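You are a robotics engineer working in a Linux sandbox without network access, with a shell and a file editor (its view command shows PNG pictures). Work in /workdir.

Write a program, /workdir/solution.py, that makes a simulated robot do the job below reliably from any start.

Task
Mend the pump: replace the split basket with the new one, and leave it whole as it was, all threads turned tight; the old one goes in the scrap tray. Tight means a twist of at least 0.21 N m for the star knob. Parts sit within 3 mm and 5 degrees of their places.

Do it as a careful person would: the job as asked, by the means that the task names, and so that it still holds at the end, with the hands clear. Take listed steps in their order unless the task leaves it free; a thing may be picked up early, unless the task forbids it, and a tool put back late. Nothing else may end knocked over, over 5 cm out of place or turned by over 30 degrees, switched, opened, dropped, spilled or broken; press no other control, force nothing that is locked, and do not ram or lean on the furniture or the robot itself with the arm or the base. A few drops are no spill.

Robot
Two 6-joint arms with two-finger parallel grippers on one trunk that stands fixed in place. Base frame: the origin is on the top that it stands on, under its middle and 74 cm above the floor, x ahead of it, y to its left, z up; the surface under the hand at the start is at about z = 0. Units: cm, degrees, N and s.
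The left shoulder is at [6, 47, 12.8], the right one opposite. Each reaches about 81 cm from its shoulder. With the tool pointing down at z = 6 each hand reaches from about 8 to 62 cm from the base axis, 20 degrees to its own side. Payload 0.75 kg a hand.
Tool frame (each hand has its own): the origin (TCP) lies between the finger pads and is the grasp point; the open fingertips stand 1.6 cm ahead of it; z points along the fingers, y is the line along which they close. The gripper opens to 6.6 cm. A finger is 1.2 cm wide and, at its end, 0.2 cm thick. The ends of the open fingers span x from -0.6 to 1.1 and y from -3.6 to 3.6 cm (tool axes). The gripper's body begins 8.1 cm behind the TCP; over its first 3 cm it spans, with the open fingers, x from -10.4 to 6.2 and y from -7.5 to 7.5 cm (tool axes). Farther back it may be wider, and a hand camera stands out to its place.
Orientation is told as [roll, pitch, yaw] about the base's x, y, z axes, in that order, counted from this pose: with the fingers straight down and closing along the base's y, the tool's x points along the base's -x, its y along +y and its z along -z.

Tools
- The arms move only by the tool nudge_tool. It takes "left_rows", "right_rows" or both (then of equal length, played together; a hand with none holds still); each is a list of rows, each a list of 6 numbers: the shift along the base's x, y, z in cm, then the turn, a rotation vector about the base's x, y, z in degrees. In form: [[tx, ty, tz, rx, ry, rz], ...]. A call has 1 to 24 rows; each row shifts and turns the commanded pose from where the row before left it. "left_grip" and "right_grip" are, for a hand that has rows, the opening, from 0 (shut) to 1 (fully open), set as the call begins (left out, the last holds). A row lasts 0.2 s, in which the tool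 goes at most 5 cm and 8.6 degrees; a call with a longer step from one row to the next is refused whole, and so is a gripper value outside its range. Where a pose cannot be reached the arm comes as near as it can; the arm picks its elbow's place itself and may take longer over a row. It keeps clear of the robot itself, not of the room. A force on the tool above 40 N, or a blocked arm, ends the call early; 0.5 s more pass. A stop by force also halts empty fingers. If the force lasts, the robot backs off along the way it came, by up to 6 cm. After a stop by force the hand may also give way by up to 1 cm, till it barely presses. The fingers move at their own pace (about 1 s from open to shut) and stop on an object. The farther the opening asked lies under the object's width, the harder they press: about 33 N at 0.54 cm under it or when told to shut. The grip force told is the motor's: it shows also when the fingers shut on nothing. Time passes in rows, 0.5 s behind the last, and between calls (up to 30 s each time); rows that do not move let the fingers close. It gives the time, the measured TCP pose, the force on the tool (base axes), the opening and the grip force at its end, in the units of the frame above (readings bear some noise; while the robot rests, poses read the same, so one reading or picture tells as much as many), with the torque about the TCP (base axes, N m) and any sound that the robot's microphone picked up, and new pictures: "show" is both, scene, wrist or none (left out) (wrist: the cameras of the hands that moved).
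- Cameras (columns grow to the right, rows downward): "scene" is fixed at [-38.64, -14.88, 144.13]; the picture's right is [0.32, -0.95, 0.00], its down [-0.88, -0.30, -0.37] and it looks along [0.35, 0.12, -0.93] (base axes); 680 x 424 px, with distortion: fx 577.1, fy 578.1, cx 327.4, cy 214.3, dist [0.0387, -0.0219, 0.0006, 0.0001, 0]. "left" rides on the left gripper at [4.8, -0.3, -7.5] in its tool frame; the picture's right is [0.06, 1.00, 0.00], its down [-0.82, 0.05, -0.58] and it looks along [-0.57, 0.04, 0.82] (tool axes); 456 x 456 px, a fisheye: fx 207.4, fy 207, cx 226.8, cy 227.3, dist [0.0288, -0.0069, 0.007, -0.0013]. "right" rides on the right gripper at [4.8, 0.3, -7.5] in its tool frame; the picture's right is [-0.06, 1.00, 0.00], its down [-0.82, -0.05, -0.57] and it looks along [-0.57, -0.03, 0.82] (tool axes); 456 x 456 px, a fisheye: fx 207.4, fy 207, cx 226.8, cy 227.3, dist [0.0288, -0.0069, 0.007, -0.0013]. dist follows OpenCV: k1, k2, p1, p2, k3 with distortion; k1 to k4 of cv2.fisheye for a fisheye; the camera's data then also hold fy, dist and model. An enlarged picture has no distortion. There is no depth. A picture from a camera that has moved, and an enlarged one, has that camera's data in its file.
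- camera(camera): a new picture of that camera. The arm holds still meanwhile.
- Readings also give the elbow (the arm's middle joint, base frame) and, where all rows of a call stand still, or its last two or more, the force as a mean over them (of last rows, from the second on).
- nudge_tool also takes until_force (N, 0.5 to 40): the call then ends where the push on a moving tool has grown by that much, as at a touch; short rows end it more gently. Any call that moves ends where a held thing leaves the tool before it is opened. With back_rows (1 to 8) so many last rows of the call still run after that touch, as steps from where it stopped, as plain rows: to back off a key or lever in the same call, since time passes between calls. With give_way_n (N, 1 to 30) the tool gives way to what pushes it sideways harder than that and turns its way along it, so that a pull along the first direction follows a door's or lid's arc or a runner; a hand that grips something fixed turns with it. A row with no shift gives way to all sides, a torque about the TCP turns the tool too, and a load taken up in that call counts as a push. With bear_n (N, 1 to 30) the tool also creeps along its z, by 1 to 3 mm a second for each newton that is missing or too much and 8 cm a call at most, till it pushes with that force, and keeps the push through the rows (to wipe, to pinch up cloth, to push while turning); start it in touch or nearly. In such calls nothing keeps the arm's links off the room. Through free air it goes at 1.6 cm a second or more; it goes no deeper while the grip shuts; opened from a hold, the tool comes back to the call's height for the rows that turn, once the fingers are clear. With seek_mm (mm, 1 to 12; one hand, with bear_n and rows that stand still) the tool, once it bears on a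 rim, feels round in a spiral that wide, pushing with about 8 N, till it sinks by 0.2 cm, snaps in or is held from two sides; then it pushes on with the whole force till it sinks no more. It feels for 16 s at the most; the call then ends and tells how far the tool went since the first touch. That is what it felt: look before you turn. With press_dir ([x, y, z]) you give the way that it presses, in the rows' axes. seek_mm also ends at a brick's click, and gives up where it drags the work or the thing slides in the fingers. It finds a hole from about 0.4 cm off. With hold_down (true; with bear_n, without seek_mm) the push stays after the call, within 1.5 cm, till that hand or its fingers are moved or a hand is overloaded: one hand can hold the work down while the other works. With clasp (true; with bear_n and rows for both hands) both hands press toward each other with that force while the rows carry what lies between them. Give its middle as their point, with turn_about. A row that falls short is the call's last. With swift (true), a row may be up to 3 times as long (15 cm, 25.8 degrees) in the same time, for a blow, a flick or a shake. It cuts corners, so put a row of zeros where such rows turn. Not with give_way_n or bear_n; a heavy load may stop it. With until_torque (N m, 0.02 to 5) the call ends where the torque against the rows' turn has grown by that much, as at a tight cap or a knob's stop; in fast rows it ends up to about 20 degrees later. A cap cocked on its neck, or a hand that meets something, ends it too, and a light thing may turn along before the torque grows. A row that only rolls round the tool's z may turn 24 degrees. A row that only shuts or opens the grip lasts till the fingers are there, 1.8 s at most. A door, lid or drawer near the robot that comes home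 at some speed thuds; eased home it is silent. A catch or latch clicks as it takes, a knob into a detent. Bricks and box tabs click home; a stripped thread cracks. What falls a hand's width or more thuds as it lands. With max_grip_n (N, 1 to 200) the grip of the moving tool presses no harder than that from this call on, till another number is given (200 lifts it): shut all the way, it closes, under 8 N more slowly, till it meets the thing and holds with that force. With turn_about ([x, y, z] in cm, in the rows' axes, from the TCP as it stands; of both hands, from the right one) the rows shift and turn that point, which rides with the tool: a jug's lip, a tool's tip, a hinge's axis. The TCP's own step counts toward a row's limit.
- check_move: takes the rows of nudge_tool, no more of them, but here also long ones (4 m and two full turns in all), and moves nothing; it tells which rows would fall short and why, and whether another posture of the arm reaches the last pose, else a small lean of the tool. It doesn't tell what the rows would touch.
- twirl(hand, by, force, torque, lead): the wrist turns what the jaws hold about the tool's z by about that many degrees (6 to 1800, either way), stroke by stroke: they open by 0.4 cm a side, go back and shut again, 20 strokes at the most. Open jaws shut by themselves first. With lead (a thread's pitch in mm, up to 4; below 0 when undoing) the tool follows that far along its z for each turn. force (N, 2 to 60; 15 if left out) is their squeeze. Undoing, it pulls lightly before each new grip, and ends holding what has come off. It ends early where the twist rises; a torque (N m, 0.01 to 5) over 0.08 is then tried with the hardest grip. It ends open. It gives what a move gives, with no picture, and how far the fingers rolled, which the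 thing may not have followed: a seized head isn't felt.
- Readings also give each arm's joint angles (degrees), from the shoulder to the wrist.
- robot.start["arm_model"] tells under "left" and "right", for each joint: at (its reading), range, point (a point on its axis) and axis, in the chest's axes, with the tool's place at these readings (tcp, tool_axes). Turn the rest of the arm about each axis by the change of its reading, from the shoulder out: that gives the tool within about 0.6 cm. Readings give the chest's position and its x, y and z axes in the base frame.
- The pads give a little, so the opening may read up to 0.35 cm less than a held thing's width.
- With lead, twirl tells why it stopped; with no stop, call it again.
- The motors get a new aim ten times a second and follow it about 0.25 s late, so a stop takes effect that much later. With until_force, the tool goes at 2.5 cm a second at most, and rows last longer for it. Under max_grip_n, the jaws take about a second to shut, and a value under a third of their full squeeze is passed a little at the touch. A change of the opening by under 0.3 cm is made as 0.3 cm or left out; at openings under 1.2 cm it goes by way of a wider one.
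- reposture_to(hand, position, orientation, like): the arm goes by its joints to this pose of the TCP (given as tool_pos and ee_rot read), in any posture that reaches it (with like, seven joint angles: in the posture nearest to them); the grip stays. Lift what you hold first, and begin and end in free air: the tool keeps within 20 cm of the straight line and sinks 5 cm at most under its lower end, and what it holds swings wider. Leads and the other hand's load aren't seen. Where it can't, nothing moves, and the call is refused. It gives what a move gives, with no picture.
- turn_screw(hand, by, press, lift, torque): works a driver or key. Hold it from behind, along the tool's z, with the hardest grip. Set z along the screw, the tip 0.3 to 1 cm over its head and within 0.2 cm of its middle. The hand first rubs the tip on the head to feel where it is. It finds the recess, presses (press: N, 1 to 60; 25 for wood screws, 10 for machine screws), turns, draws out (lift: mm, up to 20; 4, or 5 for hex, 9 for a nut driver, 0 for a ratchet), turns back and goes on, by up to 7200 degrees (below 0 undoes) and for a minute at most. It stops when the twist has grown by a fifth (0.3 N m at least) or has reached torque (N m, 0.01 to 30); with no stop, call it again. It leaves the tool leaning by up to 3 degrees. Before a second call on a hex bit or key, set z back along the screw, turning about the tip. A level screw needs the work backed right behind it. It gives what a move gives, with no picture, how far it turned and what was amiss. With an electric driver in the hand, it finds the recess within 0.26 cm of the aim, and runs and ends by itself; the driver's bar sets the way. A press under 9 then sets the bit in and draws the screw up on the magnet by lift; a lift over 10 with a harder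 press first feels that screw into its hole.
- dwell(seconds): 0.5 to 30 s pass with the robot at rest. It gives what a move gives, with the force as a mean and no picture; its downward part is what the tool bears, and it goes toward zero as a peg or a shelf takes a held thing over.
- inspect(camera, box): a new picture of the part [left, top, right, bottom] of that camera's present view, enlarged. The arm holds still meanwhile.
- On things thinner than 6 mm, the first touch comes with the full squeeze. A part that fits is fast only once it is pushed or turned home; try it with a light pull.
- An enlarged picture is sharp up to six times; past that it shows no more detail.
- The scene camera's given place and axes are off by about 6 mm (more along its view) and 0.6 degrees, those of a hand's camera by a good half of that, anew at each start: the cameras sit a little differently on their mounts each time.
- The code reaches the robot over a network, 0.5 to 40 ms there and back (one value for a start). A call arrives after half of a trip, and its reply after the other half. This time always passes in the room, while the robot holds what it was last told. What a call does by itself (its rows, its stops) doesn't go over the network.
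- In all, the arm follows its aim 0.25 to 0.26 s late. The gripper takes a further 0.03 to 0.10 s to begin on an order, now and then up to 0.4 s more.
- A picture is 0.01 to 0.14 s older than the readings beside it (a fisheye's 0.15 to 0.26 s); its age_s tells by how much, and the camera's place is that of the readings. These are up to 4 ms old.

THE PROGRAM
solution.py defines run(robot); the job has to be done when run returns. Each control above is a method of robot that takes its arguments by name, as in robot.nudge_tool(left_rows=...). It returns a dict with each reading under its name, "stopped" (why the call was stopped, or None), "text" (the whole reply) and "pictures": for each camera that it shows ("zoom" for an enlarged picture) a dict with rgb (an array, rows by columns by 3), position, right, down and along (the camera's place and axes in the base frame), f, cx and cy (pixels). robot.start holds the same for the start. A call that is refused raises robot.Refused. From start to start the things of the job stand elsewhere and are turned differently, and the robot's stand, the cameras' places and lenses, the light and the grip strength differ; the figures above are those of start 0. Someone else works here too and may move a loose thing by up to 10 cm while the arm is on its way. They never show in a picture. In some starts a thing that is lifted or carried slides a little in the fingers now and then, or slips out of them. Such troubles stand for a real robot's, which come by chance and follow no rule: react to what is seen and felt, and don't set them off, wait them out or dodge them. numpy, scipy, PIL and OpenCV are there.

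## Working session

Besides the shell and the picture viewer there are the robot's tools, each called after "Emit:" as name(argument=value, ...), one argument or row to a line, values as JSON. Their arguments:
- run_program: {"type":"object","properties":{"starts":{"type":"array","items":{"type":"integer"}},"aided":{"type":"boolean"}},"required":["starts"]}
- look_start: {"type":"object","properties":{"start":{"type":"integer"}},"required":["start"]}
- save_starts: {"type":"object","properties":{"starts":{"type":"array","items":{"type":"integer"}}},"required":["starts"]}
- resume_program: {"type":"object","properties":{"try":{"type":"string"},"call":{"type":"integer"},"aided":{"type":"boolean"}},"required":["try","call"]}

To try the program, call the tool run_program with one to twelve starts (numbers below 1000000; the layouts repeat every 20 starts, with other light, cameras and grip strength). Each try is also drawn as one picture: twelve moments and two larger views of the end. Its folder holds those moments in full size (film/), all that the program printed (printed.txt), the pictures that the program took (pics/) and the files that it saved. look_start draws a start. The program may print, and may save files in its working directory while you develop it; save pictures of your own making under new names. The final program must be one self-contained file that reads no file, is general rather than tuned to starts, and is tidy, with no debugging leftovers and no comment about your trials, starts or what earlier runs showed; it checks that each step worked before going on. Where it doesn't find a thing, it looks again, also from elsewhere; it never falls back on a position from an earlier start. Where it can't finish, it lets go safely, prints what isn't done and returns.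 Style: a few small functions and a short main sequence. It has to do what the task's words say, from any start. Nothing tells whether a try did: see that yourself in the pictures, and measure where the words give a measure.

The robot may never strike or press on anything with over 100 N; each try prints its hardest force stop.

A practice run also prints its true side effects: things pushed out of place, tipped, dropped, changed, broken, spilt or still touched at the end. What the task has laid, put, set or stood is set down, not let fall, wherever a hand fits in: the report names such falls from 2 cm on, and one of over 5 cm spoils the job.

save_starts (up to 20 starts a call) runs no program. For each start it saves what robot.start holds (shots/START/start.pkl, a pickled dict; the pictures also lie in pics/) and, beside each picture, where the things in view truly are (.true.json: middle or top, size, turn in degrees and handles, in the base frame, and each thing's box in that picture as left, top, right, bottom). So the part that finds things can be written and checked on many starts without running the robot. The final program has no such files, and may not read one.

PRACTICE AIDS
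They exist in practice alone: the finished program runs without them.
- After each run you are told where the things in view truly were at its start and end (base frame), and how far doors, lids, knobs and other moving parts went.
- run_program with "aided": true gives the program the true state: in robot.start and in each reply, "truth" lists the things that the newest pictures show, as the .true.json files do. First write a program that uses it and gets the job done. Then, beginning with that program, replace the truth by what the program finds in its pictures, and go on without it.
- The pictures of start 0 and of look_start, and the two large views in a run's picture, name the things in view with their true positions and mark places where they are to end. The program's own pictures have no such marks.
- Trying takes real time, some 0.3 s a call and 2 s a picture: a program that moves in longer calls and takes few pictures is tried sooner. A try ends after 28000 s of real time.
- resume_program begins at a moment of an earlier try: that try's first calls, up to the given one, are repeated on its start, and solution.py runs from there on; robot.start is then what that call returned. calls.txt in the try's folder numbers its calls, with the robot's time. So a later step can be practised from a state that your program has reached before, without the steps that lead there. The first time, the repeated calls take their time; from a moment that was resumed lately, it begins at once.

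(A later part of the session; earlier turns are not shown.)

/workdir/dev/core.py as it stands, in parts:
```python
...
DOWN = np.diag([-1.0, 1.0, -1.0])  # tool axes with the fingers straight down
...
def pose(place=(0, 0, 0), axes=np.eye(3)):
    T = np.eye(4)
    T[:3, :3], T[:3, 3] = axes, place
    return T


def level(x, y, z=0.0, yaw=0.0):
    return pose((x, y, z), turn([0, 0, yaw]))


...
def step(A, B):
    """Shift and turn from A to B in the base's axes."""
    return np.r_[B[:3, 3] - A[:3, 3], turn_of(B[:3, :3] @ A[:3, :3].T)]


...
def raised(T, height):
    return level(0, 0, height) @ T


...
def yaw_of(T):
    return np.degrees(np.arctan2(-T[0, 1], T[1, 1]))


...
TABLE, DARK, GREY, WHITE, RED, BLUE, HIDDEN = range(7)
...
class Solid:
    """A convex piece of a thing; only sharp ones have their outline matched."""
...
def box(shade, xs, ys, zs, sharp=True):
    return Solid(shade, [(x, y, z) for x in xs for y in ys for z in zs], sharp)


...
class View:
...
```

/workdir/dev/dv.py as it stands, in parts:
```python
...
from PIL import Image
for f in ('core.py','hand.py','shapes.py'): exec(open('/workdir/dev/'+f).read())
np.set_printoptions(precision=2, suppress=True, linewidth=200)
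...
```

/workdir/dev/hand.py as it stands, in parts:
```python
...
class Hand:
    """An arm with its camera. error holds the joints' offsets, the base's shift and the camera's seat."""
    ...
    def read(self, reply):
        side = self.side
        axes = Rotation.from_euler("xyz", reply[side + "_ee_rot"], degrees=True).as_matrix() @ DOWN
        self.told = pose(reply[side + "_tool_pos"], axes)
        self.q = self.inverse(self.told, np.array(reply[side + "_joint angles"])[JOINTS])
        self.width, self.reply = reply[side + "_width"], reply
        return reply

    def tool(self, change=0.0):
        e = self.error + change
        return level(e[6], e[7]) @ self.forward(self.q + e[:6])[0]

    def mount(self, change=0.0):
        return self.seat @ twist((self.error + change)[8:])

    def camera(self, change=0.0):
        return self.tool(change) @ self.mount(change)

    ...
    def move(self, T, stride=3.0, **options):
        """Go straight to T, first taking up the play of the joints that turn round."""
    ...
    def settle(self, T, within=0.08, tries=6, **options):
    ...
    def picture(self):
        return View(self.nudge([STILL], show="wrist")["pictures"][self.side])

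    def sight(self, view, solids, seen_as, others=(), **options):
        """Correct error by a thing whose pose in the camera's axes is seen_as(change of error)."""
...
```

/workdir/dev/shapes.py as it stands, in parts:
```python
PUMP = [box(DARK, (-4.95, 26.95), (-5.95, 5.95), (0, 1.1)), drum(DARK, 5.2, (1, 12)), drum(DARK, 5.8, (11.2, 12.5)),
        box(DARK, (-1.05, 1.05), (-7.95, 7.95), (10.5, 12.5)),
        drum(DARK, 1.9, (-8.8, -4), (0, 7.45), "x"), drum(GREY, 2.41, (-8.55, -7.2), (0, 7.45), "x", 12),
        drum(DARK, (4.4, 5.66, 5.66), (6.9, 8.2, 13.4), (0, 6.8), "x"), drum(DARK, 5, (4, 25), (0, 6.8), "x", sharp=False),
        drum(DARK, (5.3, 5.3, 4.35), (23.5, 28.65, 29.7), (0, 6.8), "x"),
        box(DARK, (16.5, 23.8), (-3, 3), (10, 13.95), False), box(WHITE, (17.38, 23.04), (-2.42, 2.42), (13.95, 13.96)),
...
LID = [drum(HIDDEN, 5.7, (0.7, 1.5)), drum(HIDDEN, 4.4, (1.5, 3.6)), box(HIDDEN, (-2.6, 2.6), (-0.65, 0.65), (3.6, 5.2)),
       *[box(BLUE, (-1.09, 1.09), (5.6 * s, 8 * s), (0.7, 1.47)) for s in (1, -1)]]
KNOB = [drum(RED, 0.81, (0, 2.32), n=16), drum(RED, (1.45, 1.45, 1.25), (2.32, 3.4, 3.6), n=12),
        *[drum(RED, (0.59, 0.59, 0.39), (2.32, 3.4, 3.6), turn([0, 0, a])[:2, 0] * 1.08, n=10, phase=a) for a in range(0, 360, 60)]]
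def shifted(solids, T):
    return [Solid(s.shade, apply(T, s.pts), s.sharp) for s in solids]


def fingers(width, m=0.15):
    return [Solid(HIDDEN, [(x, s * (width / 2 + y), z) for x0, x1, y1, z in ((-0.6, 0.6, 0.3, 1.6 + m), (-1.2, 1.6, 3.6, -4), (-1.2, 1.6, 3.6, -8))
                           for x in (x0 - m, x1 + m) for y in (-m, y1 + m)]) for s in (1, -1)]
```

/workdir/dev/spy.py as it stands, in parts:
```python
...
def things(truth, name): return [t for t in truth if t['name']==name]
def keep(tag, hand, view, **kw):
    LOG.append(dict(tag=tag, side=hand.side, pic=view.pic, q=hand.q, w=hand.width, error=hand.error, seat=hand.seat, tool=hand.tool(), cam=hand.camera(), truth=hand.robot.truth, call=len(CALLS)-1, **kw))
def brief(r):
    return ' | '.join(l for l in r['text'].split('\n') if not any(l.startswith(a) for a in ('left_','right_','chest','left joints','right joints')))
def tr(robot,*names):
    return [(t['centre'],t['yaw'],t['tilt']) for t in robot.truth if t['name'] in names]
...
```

View /workdir/pics/m.png

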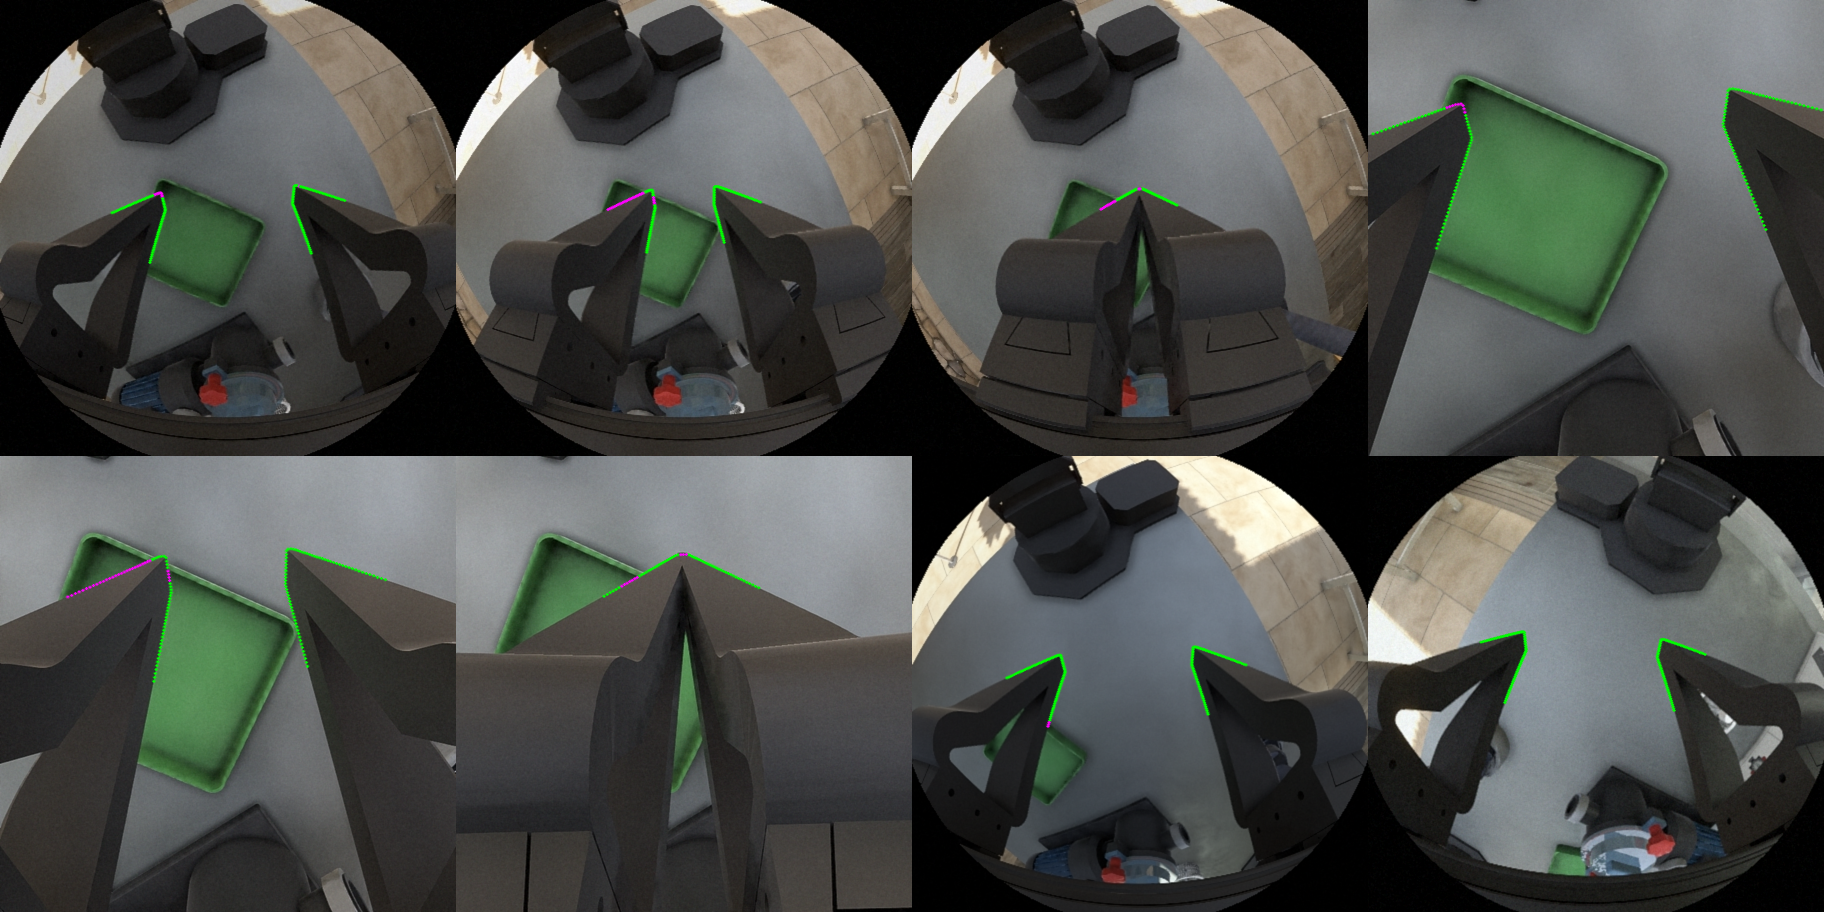

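```bash
cd /workdir/dev; python3 - <<'EOF'
s=open('shapes.py').read()
s=s[:s.index('def fingers')]+'''def fingers(width):
    tip = [(x, y, 1.6) for x in (-0.14, 0.86) for y in (0, 0.14)] + [(x, y, -3) for x in (-1.75, 1.8) for y in (0.44, 2.13)]
    root = [(x, y, z) for z, xs, ys in ((-1.7, (-1.3, 1.7), (0.2, 1.8)), (-2.5, (-1.7, 2.3), (0.2, 2.6)), (-8, (-3.3, 2.6), (0.2, 4.2)))
            for x in xs for y in ys]
    pair = [Solid(shade, (np.array(points) + [0, width / 2, 0]) * [1, s, 1]) for shade, points in ((DARK, tip), (HIDDEN, root)) for s in (1, -1)]
    return pair + [box(HIDDEN, (-10, 2), (-8, 8), (-11, -7.6))]


def hidden(solids):
    return [Solid(HIDDEN, s.pts) for s in solids]
'''
open('shapes.py','w').write(s)
EOF
cat > common.py <<'EOF'
class Ctx: pass
def setup(robot, c=None):
    C=Ctx(); C.robot=robot
    c=c or things(robot.truth,'strainer lid')[0]['centre']; C.W=level(c[0],c[1])
    C.S=PUMP+shifted(LID,level(0,0,11.8))+shifted(KNOB,level(0,6.8,13.3))+shifted(KNOB,level(0,-6.8,13.3))
    C.H={s:Hand(robot,s) for s in ('left','right')}
    return C
def look(C,h,reaches=(8,5,3,2),tag='pump',held=(),S=None):
    v=h.picture(); h.cov[:6,:6]+=np.eye(6)*0.1**2; T0=h.tool()
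    q=h.sight(v,S or C.S,lambda e:inv(h.camera(e))@C.W,[(hidden(fingers(h.width))+list(held),inv(h.mount()))],reaches=reaches); keep(tag,h,v,W=C.W)
    print('look',h.side[0],'%.2f'%q,step(T0,h.tool()))
    return v
def calibrate(C,h,sg):
    h.move(C.W@pose((0,sg*6.8,24),DOWN)); v=look(C,h,(20,20,14,10,6,3,2))
    q=h.sight(v,fingers(h.width),lambda e:inv(h.mount(e)),[(C.S,inv(h.camera())@C.W)],reaches=(16,10,6,3,2),spacing=0.1); print('fingers',q,h.error[8:])
    h.move(C.W@level(0,sg*6.8,22,sg*50)@pose(axes=DOWN)); v=look(C,h)
    q=h.sight(v,fingers(h.width),lambda e:inv(h.mount(e)),[(C.S,inv(h.camera())@C.W)],reaches=(6,3,2),spacing=0.1); print('fingers',q,h.error[8:])
def say(C,h,tag,*names):
    r=h.reply; T=inv(C.W)@h.tool()
    print(tag,T[:3,3],'yaw %.0f'%yaw_of(T),'tilt',T[:2,2]*57.3,'w',h.width,'F',r[h.side+'_contact_force'],'M',r[h.side+'_moment'],brief(r),tr(C.robot,*names))
EOF
cat > e6.py <<'EOF'
def main(robot):
    C=setup(robot); h=C.H['left']; W=C.W
    C.H['right'].move(pose((26,-35,30),DOWN))
    calibrate(C,h,1)
    h.settle(W@pose((0,6.8,20),DOWN),opening=4.4); look(C,h)
    h.settle(W@pose((0,6.8,16.8),DOWN)); look(C,h); say(C,h,'at','star knob')
    for i in range(12):
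        h.read(robot.twirl(hand='left',by=-360 if i else -120,lead=-1.0,torque=0.8,force=20)); say(C,h,'tw','star knob')
        if h.width<3.2: break
    keep('x',h,h.picture()); say(C,h,'end','star knob')
    h.move(raised(h.tool(),3)); keep('x',h,h.picture()); say(C,h,'end','star knob')
    keep('z',h,View(robot.inspect(camera='left',box=[170,130,280,240])['pictures']['zoom']))
EOF
cat core.py hand.py shapes.py spy.py common.py e6.py > ../solution.py
```

```text
(no output)
```

Emit:
run_program(
  starts=[1],
  aided=true,
)

```text
start 1: the program ran to its end; ended at 457 s after 29 calls; force stops 0; side effects: poolpump knob1 is still touched; picture: runs/012_start1/film.png
truly, at the start (base frame, cm): new basket middle [15.8, 19.9, 4.0], turned -2.0 degrees; strainer lid middle [16.0, -1.0, 14.4], turned -90.0 degrees; star knob middle [16.0, 5.8, 15.1], turned -90.0 degrees; star knob middle [16.0, -7.8, 15.1], turned -90.0 degrees; poolpump scrap top [21.5, -28.4, 0.4], turned -115.0 degrees; pool pump middle [26.4, -1.0, 7.3], turned -90.0 degrees; scrap tray middle [21.5, -28.4, 1.4], turned -115.0 degrees; pool pump leaflet middle [45.2, 32.8, 13.3], turned -91.0 degrees
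truly, at the end (base frame, cm): new basket middle [15.8, 19.9, 4.0], turned -2.0 degrees; strainer lid middle [16.0, -0.9, 14.4], turned -90.0 degrees; star knob middle [16.0, 5.9, 15.1], turned 14.0 degrees; star knob middle [16.0, -7.7, 15.1], turned -90.0 degrees; poolpump scrap top [21.5, -28.4, 0.4], turned -115.0 degrees; pool pump middle [26.4, -0.9, 7.3], turned -90.0 degrees; scrap tray middle [21.5, -28.4, 1.4], turned -115.0 degrees; pool pump leaflet middle [45.2, 32.8, 13.3], turned -91.0 degrees
look l 0.97 [-0.46 -0.7   0.29 -1.3  -4.17  0.24]
fingers 0.9772727272727273 [ 0.32  0.2  -0.17 -0.11  0.09  0.  ]
look l 0.96 [ 0.03  0.03 -0.02  0.08  0.07 -0.02]
fingers 0.9272727272727272 [ 0.31  0.19 -0.17 -0.16  0.1  -0.01]
look l 0.94 [ 0.01 -0.03  0.02 -0.    0.01  0.01]
look l 0.92 [-0.   -0.07 -0.   -0.02  0.02  0.01]
at [-0.08  6.76 16.81] yaw -0 tilt [ 0.11 -0.18] w 4.41 F [4.4, -11.1, 2.7] M [0.02, -0.02, -0.1] time_s: 20.2 [([16.0, 5.8, 15.1], -90.0, 0), ([16.0, -7.8, 15.1], -90.0, 0)]
tw [-0.05  6.85 16.9 ] yaw 102 tilt [-0.41 -0.44] w 6.59 F [2.2, -3.8, 1.7] M [-0.03, -0.08, -0.12] time_s: 88.7 | fingers rolled: -99.0 | strokes: 4 [([16.0, 5.8, 15.1], 6.0, 0), ([16.0, -7.8, 15.1], -90.0, 0)]
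tw [-0.08  6.87 16.69] yaw 102 tilt [-1.02  0.16] w 6.59 F [0.0, -1.9, 1.6] M [0.08, -0.03, -0.11] time_s: 152.7 | fingers rolled: -3.0 | strokes: 3 [([16.0, 5.8, 15.1], 7.0, 0), ([16.0, -7.8, 15.1], -90.0, 0)]
tw [-0.06  6.88 16.76] yaw 102 tilt [-1.96  0.28] w 6.59 F [1.6, -4.5, 2.1] M [0.06, -0.03, -0.14] time_s: 216.3 | fingers rolled: -3.0 | strokes: 3 [([16.0, 5.8, 15.1], 7.0, 0), ([16.0, -7.8, 15.1], -90.0, 0)]
tw [-0.1   7.07 16.1 ] yaw 103 tilt [-2.62  0.41] w 6.57 F [0.6, -4.6, 1.4] M [0.12, -0.03, -0.11] time_s: 282.2 | fingers rolled: -3.0 | strokes: 3 [([16.0, 5.8, 15.1], 9.0, 0), ([16.0, -7.8, 15.1], -90.0, 0)]
tw [-0.11  7.21 15.61] yaw 104 tilt [-3.74  0.86] w 6.59 F [1.0, -2.2, 1.7] M [0.04, -0.07, -0.1] time_s: 350.3 | fingers rolled: -3.0 | strokes: 3 [([16.0, 5.8, 15.1], 11.0, 0), ([16.0, -7.8, 15.1], -90.0, 0)]
tw [-0.17  7.23 15.67] yaw 104 tilt [-4.86  1.3 ] w 6.59 F [2.2, -5.3, 1.9] M [0.06, -0.04, -0.13] time_s: 420.9 | fingers rolled: -3.0 | strokes: 3 [([16.0, 5.8, 15.1], 13.0, 0), ([16.0, -7.8, 15.1], -90.0, 0)]
tw [-0.15  7.32 15.71] yaw 105 tilt [-5.56  1.61] w 2.6 F [0.7, -5.3, 4.2] M [0.11, 0.0, 0.01] time_s: 454.3 | fingers rolled: -3.0 | strokes: 3 | stopped: the arm has no room for the strokes [([16.0, 5.8, 15.1], 14.0, 0), ([16.0, -7.8, 15.1], -90.0, 0)]
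end [-0.15  7.32 15.71] yaw 105 tilt [-5.56  1.61] w 2.6 F [-1.3, 2.0, 0.6] M [-0.19, 0.0, -0.01] time_s: 455.6 [([16.0, 5.8, 15.1], 14.0, 0), ([16.0, -7.8, 15.1], -90.0, 0)]
end [-0.08  7.41 15.73] yaw 105 tilt [-6.01  2.75] w 2.58 F [-5.6, 9.3, -28.4] M [-0.51, 0.14, -0.02] time_s: 457.2 [([16.0, 5.9, 15.1], 14.0, 0), ([16.0, -7.7, 15.1], -90.0, 0)]
```

```bash
cd /workdir; cat runs/012_start1/printed.txt | head -12
```

```text
look l 0.97 [-0.46 -0.7   0.29 -1.3  -4.17  0.24]
fingers 0.9772727272727273 [ 0.32  0.2  -0.17 -0.11  0.09  0.  ]
look l 0.96 [ 0.03  0.03 -0.02  0.08  0.07 -0.02]
fingers 0.9272727272727272 [ 0.31  0.19 -0.17 -0.16  0.1  -0.01]
look l 0.94 [ 0.01 -0.03  0.02 -0.    0.01  0.01]
look l 0.92 [-0.   -0.07 -0.   -0.02  0.02  0.01]
at [-0.08  6.76 16.81] yaw -0 tilt [ 0.11 -0.18] w 4.41 F [4.4, -11.1, 2.7] M [0.02, -0.02, -0.1] time_s: 20.2 [([16.0, 5.8, 15.1], -90.0, 0), ([16.0, -7.8, 15.1], -90.0, 0)]
tw [-0.05  6.85 16.9 ] yaw 102 tilt [-0.41 -0.44] w 6.59 F [2.2, -3.8, 1.7] M [-0.03, -0.08, -0.12] time_s: 88.7 | fingers rolled: -99.0 | strokes: 4 [([16.0, 5.8, 15.1], 6.0, 0), ([16.0, -7.8, 15.1], -90.0, 0)]
tw [-0.08  6.87 16.69] yaw 102 tilt [-1.02  0.16] w 6.59 F [0.0, -1.9, 1.6] M [0.08, -0.03, -0.11] time_s: 152.7 | fingers rolled: -3.0 | strokes: 3 [([16.0, 5.8, 15.1], 7.0, 0), ([16.0, -7.8, 15.1], -90.0, 0)]
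tw [-0.06  6.88 16.76] yaw 102 tilt [-1.96  0.28] w 6.59 F [1.6, -4.5, 2.1] M [0.06, -0.03, -0.14] time_s: 216.3 | fingers rolled: -3.0 | strokes: 3 [([16.0, 5.8, 15.1], 7.0, 0), ([16.0, -7.8, 15.1], -90.0, 0)]
tw [-0.1   7.07 16.1 ] yaw 103 tilt [-2.62  0.41] w 6.57 F [0.6, -4.6, 1.4] M [0.12, -0.03, -0.11] time_s: 282.2 | fingers rolled: -3.0 | strokes: 3 [([16.0, 5.8, 15.1], 9.0, 0), ([16.0, -7.8, 15.1], -90.0, 0)]
tw [-0.11  7.21 15.61] yaw 104 tilt [-3.74  0.86] w 6.59 F [1.0, -2.2, 1.7] M [0.04, -0.07, -0.1] time_s: 350.3 | fingers rolled: -3.0 | strokes: 3 [([16.0, 5.8, 15.1], 11.0, 0), ([16.0, -7.8, 15.1], -90.0, 0)]
```

```bash
cd /workdir/dev; wc -l *.py; cat core.py
```

```text
   16 a2.py
    9 a3.py
   59 arm1.py
   49 ba.py
   20 common.py
  223 core.py
   50 dv.py
   14 e1.py
   21 e2.py
   19 e3.py
   15 e4.py
   20 e5.py
   12 e6.py
  113 hand.py
   24 kin.py
   54 lib0.py
   23 model0.py
   22 plot.py
   29 shapes.py
   25 spy.py
   14 t1.py
   25 t2.py
   25 t3.py
    5 t4.py
   18 t5.py
   25 tri.py
  119 vis.py
 1048 total
import cv2
import numpy as np
from numpy.linalg import inv, norm
from scipy.spatial import ConvexHull
from scipy.spatial.transform import Rotation

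# ---------------------------------------------------------------- poses (cm, degrees)

DOWN = np.diag([-1.0, 1.0, -1.0])  # tool axes with the fingers straight down
STILL = [0.0] * 6


def turn(vector):
    return Rotation.from_rotvec(vector, degrees=True).as_matrix()


def turn_of(matrix):
    return Rotation.from_matrix(matrix).as_rotvec(degrees=True)


def pose(place=(0, 0, 0), axes=np.eye(3)):
    T = np.eye(4)
    T[:3, :3], T[:3, 3] = axes, place
    return T


def level(x, y, z=0.0, yaw=0.0):
    return pose((x, y, z), turn([0, 0, yaw]))


def twist(six):
    return pose(six[:3], turn(six[3:]))


def gap(A, B):
    """Shift and turn from A to B in A's own axes."""
    D = inv(A) @ B
    return np.r_[D[:3, 3], turn_of(D[:3, :3])]


def step(A, B):
    """Shift and turn from A to B in the base's axes."""
    return np.r_[B[:3, 3] - A[:3, 3], turn_of(B[:3, :3] @ A[:3, :3].T)]


def moved(T, six):
    return pose(T[:3, 3] + six[:3], turn(six[3:]) @ T[:3, :3])


def raised(T, height):
    return level(0, 0, height) @ T


def apply(T, points):
    return np.asarray(points) @ T[:3, :3].T + T[:3, 3]


def yaw_of(T):
    return np.degrees(np.arctan2(-T[0, 1], T[1, 1]))


def slopes(f, n, h=1e-3):
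    """Jacobian at zero of a function of n numbers."""
    f0 = f(np.zeros(n))
    return np.array([(f(e) - f0) / h for e in np.eye(n) * h]).T


# ---------------------------------------------------------------- shapes

TABLE, DARK, GREY, WHITE, RED, BLUE, HIDDEN = range(7)


def contrast(outer, inner):
    """Colour weights whose sum rises from a patch of one shade to one of another."""
    for shade, weights in ((RED, (1, -0.5, -0.5)), (BLUE, (-1, 0, 1))):
        if shade in (outer, inner):
            return np.array(weights) * (int(outer == shade) - int(inner == shade))
    if HIDDEN in (outer, inner):
        return np.zeros(3)
    light = {DARK: 0, TABLE: 1, GREY: 1, WHITE: 2}
    return np.ones(3) * np.sign(light[outer] - light[inner]) / 3


CONTRAST = np.array([[contrast(a, b) for b in range(7)] for a in range(7)])


class Solid:
    """A convex piece of a thing; only sharp ones have their outline matched."""

    def __init__(self, shade, points, sharp=True):
        self.shade, self.pts, self.sharp = shade, np.array(points, float), sharp
        hull = ConvexHull(self.pts)
        self.facets = hull.equations
        self.planes = np.unique(hull.equations.round(6), axis=0)
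        f, k = np.divmod(np.arange(3 * len(self.facets)), 3)
        self.sides = np.c_[f, hull.neighbors[f, k]]
        self.ends = np.c_[hull.simplices[f, (k + 1) % 3], hull.simplices[f, (k + 2) % 3]]

    def outline(self, eye, spacing):
        front = self.facets[:, :3] @ eye + self.facets[:, 3] > 0
        e = self.ends[front[self.sides[:, 0]] & ~front[self.sides[:, 1]]]
        n = np.ceil(norm(self.pts[e[:, 0]] - self.pts[e[:, 1]], axis=1) / spacing).astype(int)
        t = np.concatenate([(np.arange(m) + 0.5) / m for m in n] + [[]])
        return np.repeat(e, n, axis=0), t

    def hit(self, eye, rays):
        slope = rays @ self.planes[:, :3].T + 1e-12
        t = -(self.planes[:, :3] @ eye + self.planes[:, 3]) / slope
        enter, leave = np.where(slope < 0, t, 0).max(1), np.where(slope > 0, t, np.inf).min(1)
        return np.where(enter < leave, enter, np.inf)


def box(shade, xs, ys, zs, sharp=True):
    return Solid(shade, [(x, y, z) for x in xs for y in ys for z in zs], sharp)


def drum(shade, radii, heights, at=(0, 0), axis="z", n=32, phase=0, sharp=True):
    a = np.arange(n) * 2 * np.pi / n + np.radians(phase)
    points = np.concatenate([np.c_[at[0] + r * np.cos(a), at[1] + r * np.sin(a), np.full(n, h)]
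                             for r, h in zip(np.broadcast_to(radii, len(heights)), heights)])
    return Solid(shade, points if axis == "z" else points[:, [2, 0, 1]], sharp)


# ---------------------------------------------------------------- pictures

class View:
    def __init__(self, picture):
        self.pic = picture
        self.rgb = cv2.GaussianBlur(picture["rgb"].astype(np.float32) / 255, (0, 0), 0.7)
        axes = np.array([picture["right"], picture["down"], picture["along"]]).T
        self.T = pose(picture["position"], turn(turn_of(axes)))
        self.f = np.array([picture["f"], picture.get("fy", picture["f"])])
        self.c = np.array([picture["cx"], picture["cy"]])
        self.fisheye = picture.get("model") == "fisheye"
        self.k = np.array(picture.get("dist", np.zeros(5)))

    def project(self, points):
        """Pixels of points given in the camera's axes."""
        x, y, z = np.moveaxis(points, -1, 0)
        if self.fisheye:
            r = np.hypot(x, y) + 1e-9
            t = np.arctan2(r, z)
            g = t * np.polyval([*self.k[::-1], 1], t * t) / r
        else:
            g = 1 / np.maximum(z, 1e-3)
            g = g * np.polyval([self.k[1], self.k[0], 1], np.minimum((x * x + y * y) * g * g, 2))
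        return np.stack([x * g, y * g], -1) * self.f + self.c

    def inside(self, uv):
        ok = ((uv > 2) & (uv < np.array(self.rgb.shape[1::-1]) - 3)).all(-1)
        return ok & (norm(uv - self.c, axis=-1) < 1.08 * self.f[0]) if self.fisheye else ok

    def sample(self, uv):
        uv = uv.astype(np.float32)
        return cv2.remap(self.rgb, uv[..., 0], uv[..., 1], cv2.INTER_LINEAR, borderMode=cv2.BORDER_REPLICATE)


def cast(things, rays):
    """Distance and shade of what rays from the camera meet first; things are (solids, pose)."""
    far, shade = np.full(len(rays), 1e6), np.full(len(rays), TABLE)
    for solids, T in things:
        eye, local = inv(T)[:3, 3], rays @ T[:3, :3]
        for solid in solids:
            t = solid.hit(eye, local)
            shade[t < far] = solid.shade
            far = np.minimum(far, t)
    return far, shade


def edges(view, solids, T, others, spacing):
    """Visible outline points of a thing: their places on it, pixels, normals and contrasts."""
    rows = []
    for i, solid in enumerate(solids):
        if solid.sharp and solid.shade != HIDDEN:
            e, t = solid.outline(inv(T)[:3, 3], spacing)
            a, b = solid.pts[e[:, 0]], solid.pts[e[:, 1]]
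            X = a + (b - a) * t[:, None]
            rows.append(np.c_[X, b - a, X - solid.pts.mean(0), np.full(len(t), i), e, t, np.full(len(t), solid.shade)])
    X, along, out, own = np.split(np.concatenate(rows), [3, 6, 9], axis=1)
    P = apply(T, X)
    side = np.cross(P, along @ T[:3, :3].T)
    side *= (np.sign((side * (out @ T[:3, :3].T)).sum(1)) * norm(P, axis=1) / norm(side, axis=1) / view.f[0])[:, None]
    far, shade = cast([(solids, T), *others], np.concatenate([P + side * px for px in (-0.05, -2, 0.3, 2.5)]))
    far, shade = far.reshape(4, -1), shade.reshape(4, -1)
    weights, uv = CONTRAST[shade[2], shade[0]], view.project(P)
    normal = view.project(P + side) - uv
    ok = ((shade[0] == own[:, 4]) & (shade[0] == shade[1]) & (shade[2] == shade[3]) & (far[0] > 0.93)
          & (far[2] > 0.99) & weights.any(1) & view.inside(uv) & (P[:, 2] > 0.5))
    return X[ok], uv[ok], normal[ok] / norm(normal[ok], axis=1)[:, None], weights[ok], own[ok]


def search(view, uv, normal, weights, reach):
    """Where along each normal the expected contrast lies, and how strong it is."""
    s = np.arange(-reach - 1, reach + 1.01, 0.5)
    value = (view.sample(uv[:, None] + normal[:, None] * s[:, None]) * weights[:, None]).sum(2)
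    rise = value[:, 2:] - value[:, :-2]
    before, here, after, s = rise[:, :-2], rise[:, 1:-1], rise[:, 2:], s[2:-2]
    score = np.sqrt(np.maximum(here, 0)) * np.exp(-0.5 * (s / reach) ** 2) * (here >= before) * (here > after)
    k = np.arange(len(uv)), score.argmax(1)
    a, b, c = before[k], here[k], after[k]
    return s[k[1]] + 0.25 * (a - c) / np.minimum(a - 2 * b + c, -1e-9) * (score[k] > 0), b * (score[k] > 0)


def fit(view, solids, guess, spread, others=(), reaches=(8, 5, 3, 2), spacing=0.35, start=None, info=None):
    """Pose of a thing in the camera's axes by its outlines; also its covariance and the share that matched."""
    prior = inv(spread if np.ndim(spread) == 2 else np.diag(np.square(spread, dtype=float)))
    T = guess if start is None else start
    for reach in reaches:
        X, uv, normal, weights, own = edges(view, solids, T, others, spacing)
        if len(X) < 10:
            return guess, inv(prior), 0.0
        shift, strength = search(view, uv, normal, weights, reach)
        target, clear = uv + normal * shift[:, None], np.clip((strength - 0.008) / 0.03, 0, 1)
        for k in range(1, 7):
            def miss(e):
                return ((view.project(apply(T @ twist(e), X)) - target) * normal).sum(1)
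            r, J = miss(np.zeros(6)), slopes(miss, 6)
            w = 0.25 * clear / (1 + (r / max(0.7, reach * 0.6 ** k)) ** 2) ** 2
            cov = inv(J.T @ (J * w[:, None]) + prior)
            T = T @ twist(-cov @ (J.T @ (w * r) + prior @ gap(guess, T)))
    good = (clear > 0.3) & (abs(r) < 1)
    if info is not None: info.update(X=X, n=normal, tgt=target, w=clear, I=own, r=r, good=good, uv=view.project(apply(T, X)))
    return T, cov, good.mean()
```

```bash
cd /workdir/dev; cat hand.py shapes.py spy.py common.py e6.py
```

```text
# ---------------------------------------------------------------- arms

JOINTS = [0, 1, 3, 4, 5, 6]
PLAY = np.array([0.27, 0.65, 0.6, 0.2, 0.15, 0.3])     # how far each joint trails its aim
SMALL = np.array([0.03, 0.04, 0.05, 0.08, 0.06, 0.15])  # joint moves not worth making
OPEN = 6.6


class Hand:
    """An arm with its camera. error holds the joints' offsets, the base's shift and the camera's seat."""

    def __init__(self, robot, side):
        self.robot, self.side = robot, side
        model, chest = robot.start["arm_model"][side], np.array(robot.start["chest position"])
        self.q0, self.limits = np.array(model["at"])[JOINTS], np.array(model["range"])[JOINTS]
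        self.points, self.axes = np.array(model["point"])[JOINTS] + chest, np.array(model["axis"])[JOINTS]
        self.axes /= norm(self.axes, axis=1)[:, None]
        self.T0 = pose(model["tcp"] + chest, turn(turn_of(np.array(model["tool_axes"]).T)))
        self.error = np.zeros(14)
        self.cov = np.diag(np.square([2, 1, 1, 3, 3, 3, 1, 1, 0.3, 0.3, 0.3, 0.35, 0.35, 0.35]))
        self.slack = np.zeros(6)
        self.read(robot.start)
        self.seat = inv(self.told) @ View(robot.start["pictures"][side]).T

    def forward(self, q):
        T, axes, points = np.eye(4), [], []
        for point, axis, angle in zip(self.points, self.axes, q - self.q0):
            points.append(apply(T, point))
            axes.append(T[:3, :3] @ axis)
            R = turn(axis * angle)
            T = T @ pose(point - R @ point, R)
        T = T @ self.T0
        return T, np.c_[np.radians(np.cross(axes, T[:3, 3] - points)), axes].T

    def inverse(self, T, q):
        for _ in range(40):
            now, J = self.forward(q)
            e = step(now, T)
            if abs(e).max() < 1e-3:
                break
            dq = np.linalg.solve(J.T @ J + 1e-5 * np.eye(6), J.T @ e)
            q = q + dq * min(1, 20 / abs(dq).max())
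        return q

    def read(self, reply):
        side = self.side
        axes = Rotation.from_euler("xyz", reply[side + "_ee_rot"], degrees=True).as_matrix() @ DOWN
        self.told = pose(reply[side + "_tool_pos"], axes)
        self.q = self.inverse(self.told, np.array(reply[side + "_joint angles"])[JOINTS])
        self.width, self.reply = reply[side + "_width"], reply
        return reply

    def tool(self, change=0.0):
        e = self.error + change
        return level(e[6], e[7]) @ self.forward(self.q + e[:6])[0]

    def mount(self, change=0.0):
        return self.seat @ twist((self.error + change)[8:])

    def camera(self, change=0.0):
        return self.tool(change) @ self.mount(change)

    def joints_for(self, T):
        return self.inverse(level(*-self.error[6:8]) @ T, self.q + self.error[:6]) - self.error[:6]

    def nudge(self, rows, opening=None, **options):
        options[self.side + "_rows"] = [[float(v) for v in row] for row in rows]
        if opening is not None:
            options[self.side + "_grip"] = float(np.clip(opening / OPEN, 0, 1))
        return self.read(self.robot.nudge_tool(**options))

    def move(self, T, stride=3.0, **options):
        """Go straight to T, first taking up the play of the joints that turn round."""
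        start, goal = self.q, self.joints_for(T)
        way = np.where(abs(goal - start) > SMALL, np.sign(goal - start), self.slack)
        extra = 0.8 * (way - self.slack) * PLAY
        first = step(self.forward(start)[0], self.forward(start + extra)[0])
        rest = step(self.forward(start + extra)[0], self.forward(goal + extra)[0])
        n = int(max(norm(rest[:3]) / stride, norm(rest[3:]) / 6)) + 1
        rows = [first + rest / n] + [rest / n] * (n - 1)
        for k in range(0, n, 24):
            if self.nudge(rows[k:k + 24], **options)["stopped"]:
                self.slack = np.zeros(6)
                return False
        left = np.clip(self.slack + (goal + extra - self.q) / PLAY, -1, 1)
        self.slack = np.where(abs(self.q - start) > 1.5 * PLAY, way, left)
        return True

    def settle(self, T, within=0.08, tries=6, **options):
        for _ in range(tries):
            if not self.move(T, **options):
                return False
            e = step(self.tool(), T)
            if norm(e[:2]) < within and abs(e[2]) < 2 * within and norm(e[3:]) < 8 * within:
                break
        return True

    def picture(self):
        return View(self.nudge([STILL], show="wrist")["pictures"][self.side])

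    def sight(self, view, solids, seen_as, others=(), **options):
        """Correct error by a thing whose pose in the camera's axes is seen_as(change of error)."""
        guess = seen_as(0.0)
        J = slopes(lambda e: gap(guess, seen_as(e)), 14)
        spread = J @ self.cov @ J.T + 1e-6 * np.eye(6)
        T, cov, share = fit(view, solids, guess, spread, others, **options)
        if share > 0.45:
            gain = self.cov @ J.T @ inv(spread)
            self.error = self.error + gain @ gap(guess, T)
            self.cov = self.cov - gain @ (spread - cov) @ gain.T
        return share


PUMP = [box(DARK, (-4.95, 26.95), (-5.95, 5.95), (0, 1.1)), drum(DARK, 5.2, (1, 12)), drum(DARK, 5.8, (11.2, 12.5)),
        box(DARK, (-1.05, 1.05), (-7.95, 7.95), (10.5, 12.5)),
        drum(DARK, 1.9, (-8.8, -4), (0, 7.45), "x"), drum(GREY, 2.41, (-8.55, -7.2), (0, 7.45), "x", 12),
        drum(DARK, (4.4, 5.66, 5.66), (6.9, 8.2, 13.4), (0, 6.8), "x"), drum(DARK, 5, (4, 25), (0, 6.8), "x", sharp=False),
        drum(DARK, (5.3, 5.3, 4.35), (23.5, 28.65, 29.7), (0, 6.8), "x"),
        box(DARK, (16.5, 23.8), (-3, 3), (10, 13.95), False), box(WHITE, (17.38, 23.04), (-2.42, 2.42), (13.95, 13.96)),
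        drum(DARK, 1.9, (11, 14.55), (10.53, 0)), drum(GREY, 2.41, (12.95, 14.38), (10.53, 0), n=12)]
LID = [drum(HIDDEN, 5.7, (0.7, 1.5)), drum(HIDDEN, 4.4, (1.5, 3.6)), box(HIDDEN, (-2.6, 2.6), (-0.65, 0.65), (3.6, 5.2)),
       *[box(BLUE, (-1.09, 1.09), (5.6 * s, 8 * s), (0.7, 1.47)) for s in (1, -1)]]
KNOB = [drum(RED, 0.81, (0, 2.32), n=16), drum(RED, (1.45, 1.45, 1.25), (2.32, 3.4, 3.6), n=12),
        *[drum(RED, (0.59, 0.59, 0.39), (2.32, 3.4, 3.6), turn([0, 0, a])[:2, 0] * 1.08, n=10, phase=a) for a in range(0, 360, 60)]]


def shifted(solids, T):
    return [Solid(s.shade, apply(T, s.pts), s.sharp) for s in solids]


def fingers(width):
    tip = [(x, y, 1.6) for x in (-0.14, 0.86) for y in (0, 0.14)] + [(x, y, -3) for x in (-1.75, 1.8) for y in (0.44, 2.13)]
    root = [(x, y, z) for z, xs, ys in ((-1.7, (-1.3, 1.7), (0.2, 1.8)), (-2.5, (-1.7, 2.3), (0.2, 2.6)), (-8, (-3.3, 2.6), (0.2, 4.2)))
            for x in xs for y in ys]
    pair = [Solid(shade, (np.array(points) + [0, width / 2, 0]) * [1, s, 1]) for shade, points in ((DARK, tip), (HIDDEN, root)) for s in (1, -1)]
    return pair + [box(HIDDEN, (-10, 2), (-8, 8), (-11, -7.6))]


def hidden(solids):
    return [Solid(HIDDEN, s.pts) for s in solids]


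import pickle, traceback
np.set_printoptions(precision=2, suppress=True, linewidth=200)
CALLS=[]; LOG=[]
class Spy:
    def __init__(s, robot):
        s._r=robot; s.start=robot.start; s.Refused=robot.Refused; s.truth=robot.start.get('truth')
        CALLS.append(('start',{}, {k:v for k,v in robot.start.items() if k!='pictures'}))
    def __getattr__(s, n):
        f=getattr(s._r,n)
        def g(**kw):
            r=f(**kw); CALLS.append((n,kw,{k:v for k,v in r.items() if k!='pictures'})); s.truth=r.get('truth'); return r
        return g
def things(truth, name): return [t for t in truth if t['name']==name]
def keep(tag, hand, view, **kw):
    LOG.append(dict(tag=tag, side=hand.side, pic=view.pic, q=hand.q, w=hand.width, error=hand.error, seat=hand.seat, tool=hand.tool(), cam=hand.camera(), truth=hand.robot.truth, call=len(CALLS)-1, **kw))
def brief(r):
    return ' | '.join(l for l in r['text'].split('\n') if not any(l.startswith(a) for a in ('left_','right_','chest','left joints','right joints')))
def tr(robot,*names):
    return [(t['centre'],t['yaw'],t['tilt']) for t in robot.truth if t['name'] in names]
def run(robot):
    try: main(Spy(robot))
    except Exception: traceback.print_exc()
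    finally: pickle.dump(CALLS, open('calls.pkl','wb')); pickle.dump(LOG, open('log.pkl','wb'))
class Ctx: pass
def setup(robot, c=None):
    C=Ctx(); C.robot=robot
    c=c or things(robot.truth,'strainer lid')[0]['centre']; C.W=level(c[0],c[1])
    C.S=PUMP+shifted(LID,level(0,0,11.8))+shifted(KNOB,level(0,6.8,13.3))+shifted(KNOB,level(0,-6.8,13.3))
    C.H={s:Hand(robot,s) for s in ('left','right')}
    return C
def look(C,h,reaches=(8,5,3,2),tag='pump',held=(),S=None):
    v=h.picture(); h.cov[:6,:6]+=np.eye(6)*0.1**2; T0=h.tool()
    q=h.sight(v,S or C.S,lambda e:inv(h.camera(e))@C.W,[(hidden(fingers(h.width))+list(held),inv(h.mount()))],reaches=reaches); keep(tag,h,v,W=C.W)
    print('look',h.side[0],'%.2f'%q,step(T0,h.tool()))
    return v
def calibrate(C,h,sg):
    h.move(C.W@pose((0,sg*6.8,24),DOWN)); v=look(C,h,(20,20,14,10,6,3,2))
    q=h.sight(v,fingers(h.width),lambda e:inv(h.mount(e)),[(C.S,inv(h.camera())@C.W)],reaches=(16,10,6,3,2),spacing=0.1); print('fingers',q,h.error[8:])
    h.move(C.W@level(0,sg*6.8,22,sg*50)@pose(axes=DOWN)); v=look(C,h)
    q=h.sight(v,fingers(h.width),lambda e:inv(h.mount(e)),[(C.S,inv(h.camera())@C.W)],reaches=(6,3,2),spacing=0.1); print('fingers',q,h.error[8:])
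def say(C,h,tag,*names):
    r=h.reply; T=inv(C.W)@h.tool()
    print(tag,T[:3,3],'yaw %.0f'%yaw_of(T),'tilt',T[:2,2]*57.3,'w',h.width,'F',r[h.side+'_contact_force'],'M',r[h.side+'_moment'],brief(r),tr(C.robot,*names))
def main(robot):
    C=setup(robot); h=C.H['left']; W=C.W
    C.H['right'].move(pose((26,-35,30),DOWN))
    calibrate(C,h,1)
    h.settle(W@pose((0,6.8,20),DOWN),opening=4.4); look(C,h)
    h.settle(W@pose((0,6.8,16.8),DOWN)); look(C,h); say(C,h,'at','star knob')
    for i in range(12):
        h.read(robot.twirl(hand='left',by=-360 if i else -120,lead=-1.0,torque=0.8,force=20)); say(C,h,'tw','star knob')
        if h.width<3.2: break
    keep('x',h,h.picture()); say(C,h,'end','star knob')
    h.move(raised(h.tool(),3)); keep('x',h,h.picture()); say(C,h,'end','star knob')
    keep('z',h,View(robot.inspect(camera='left',box=[170,130,280,240])['pictures']['zoom']))
```

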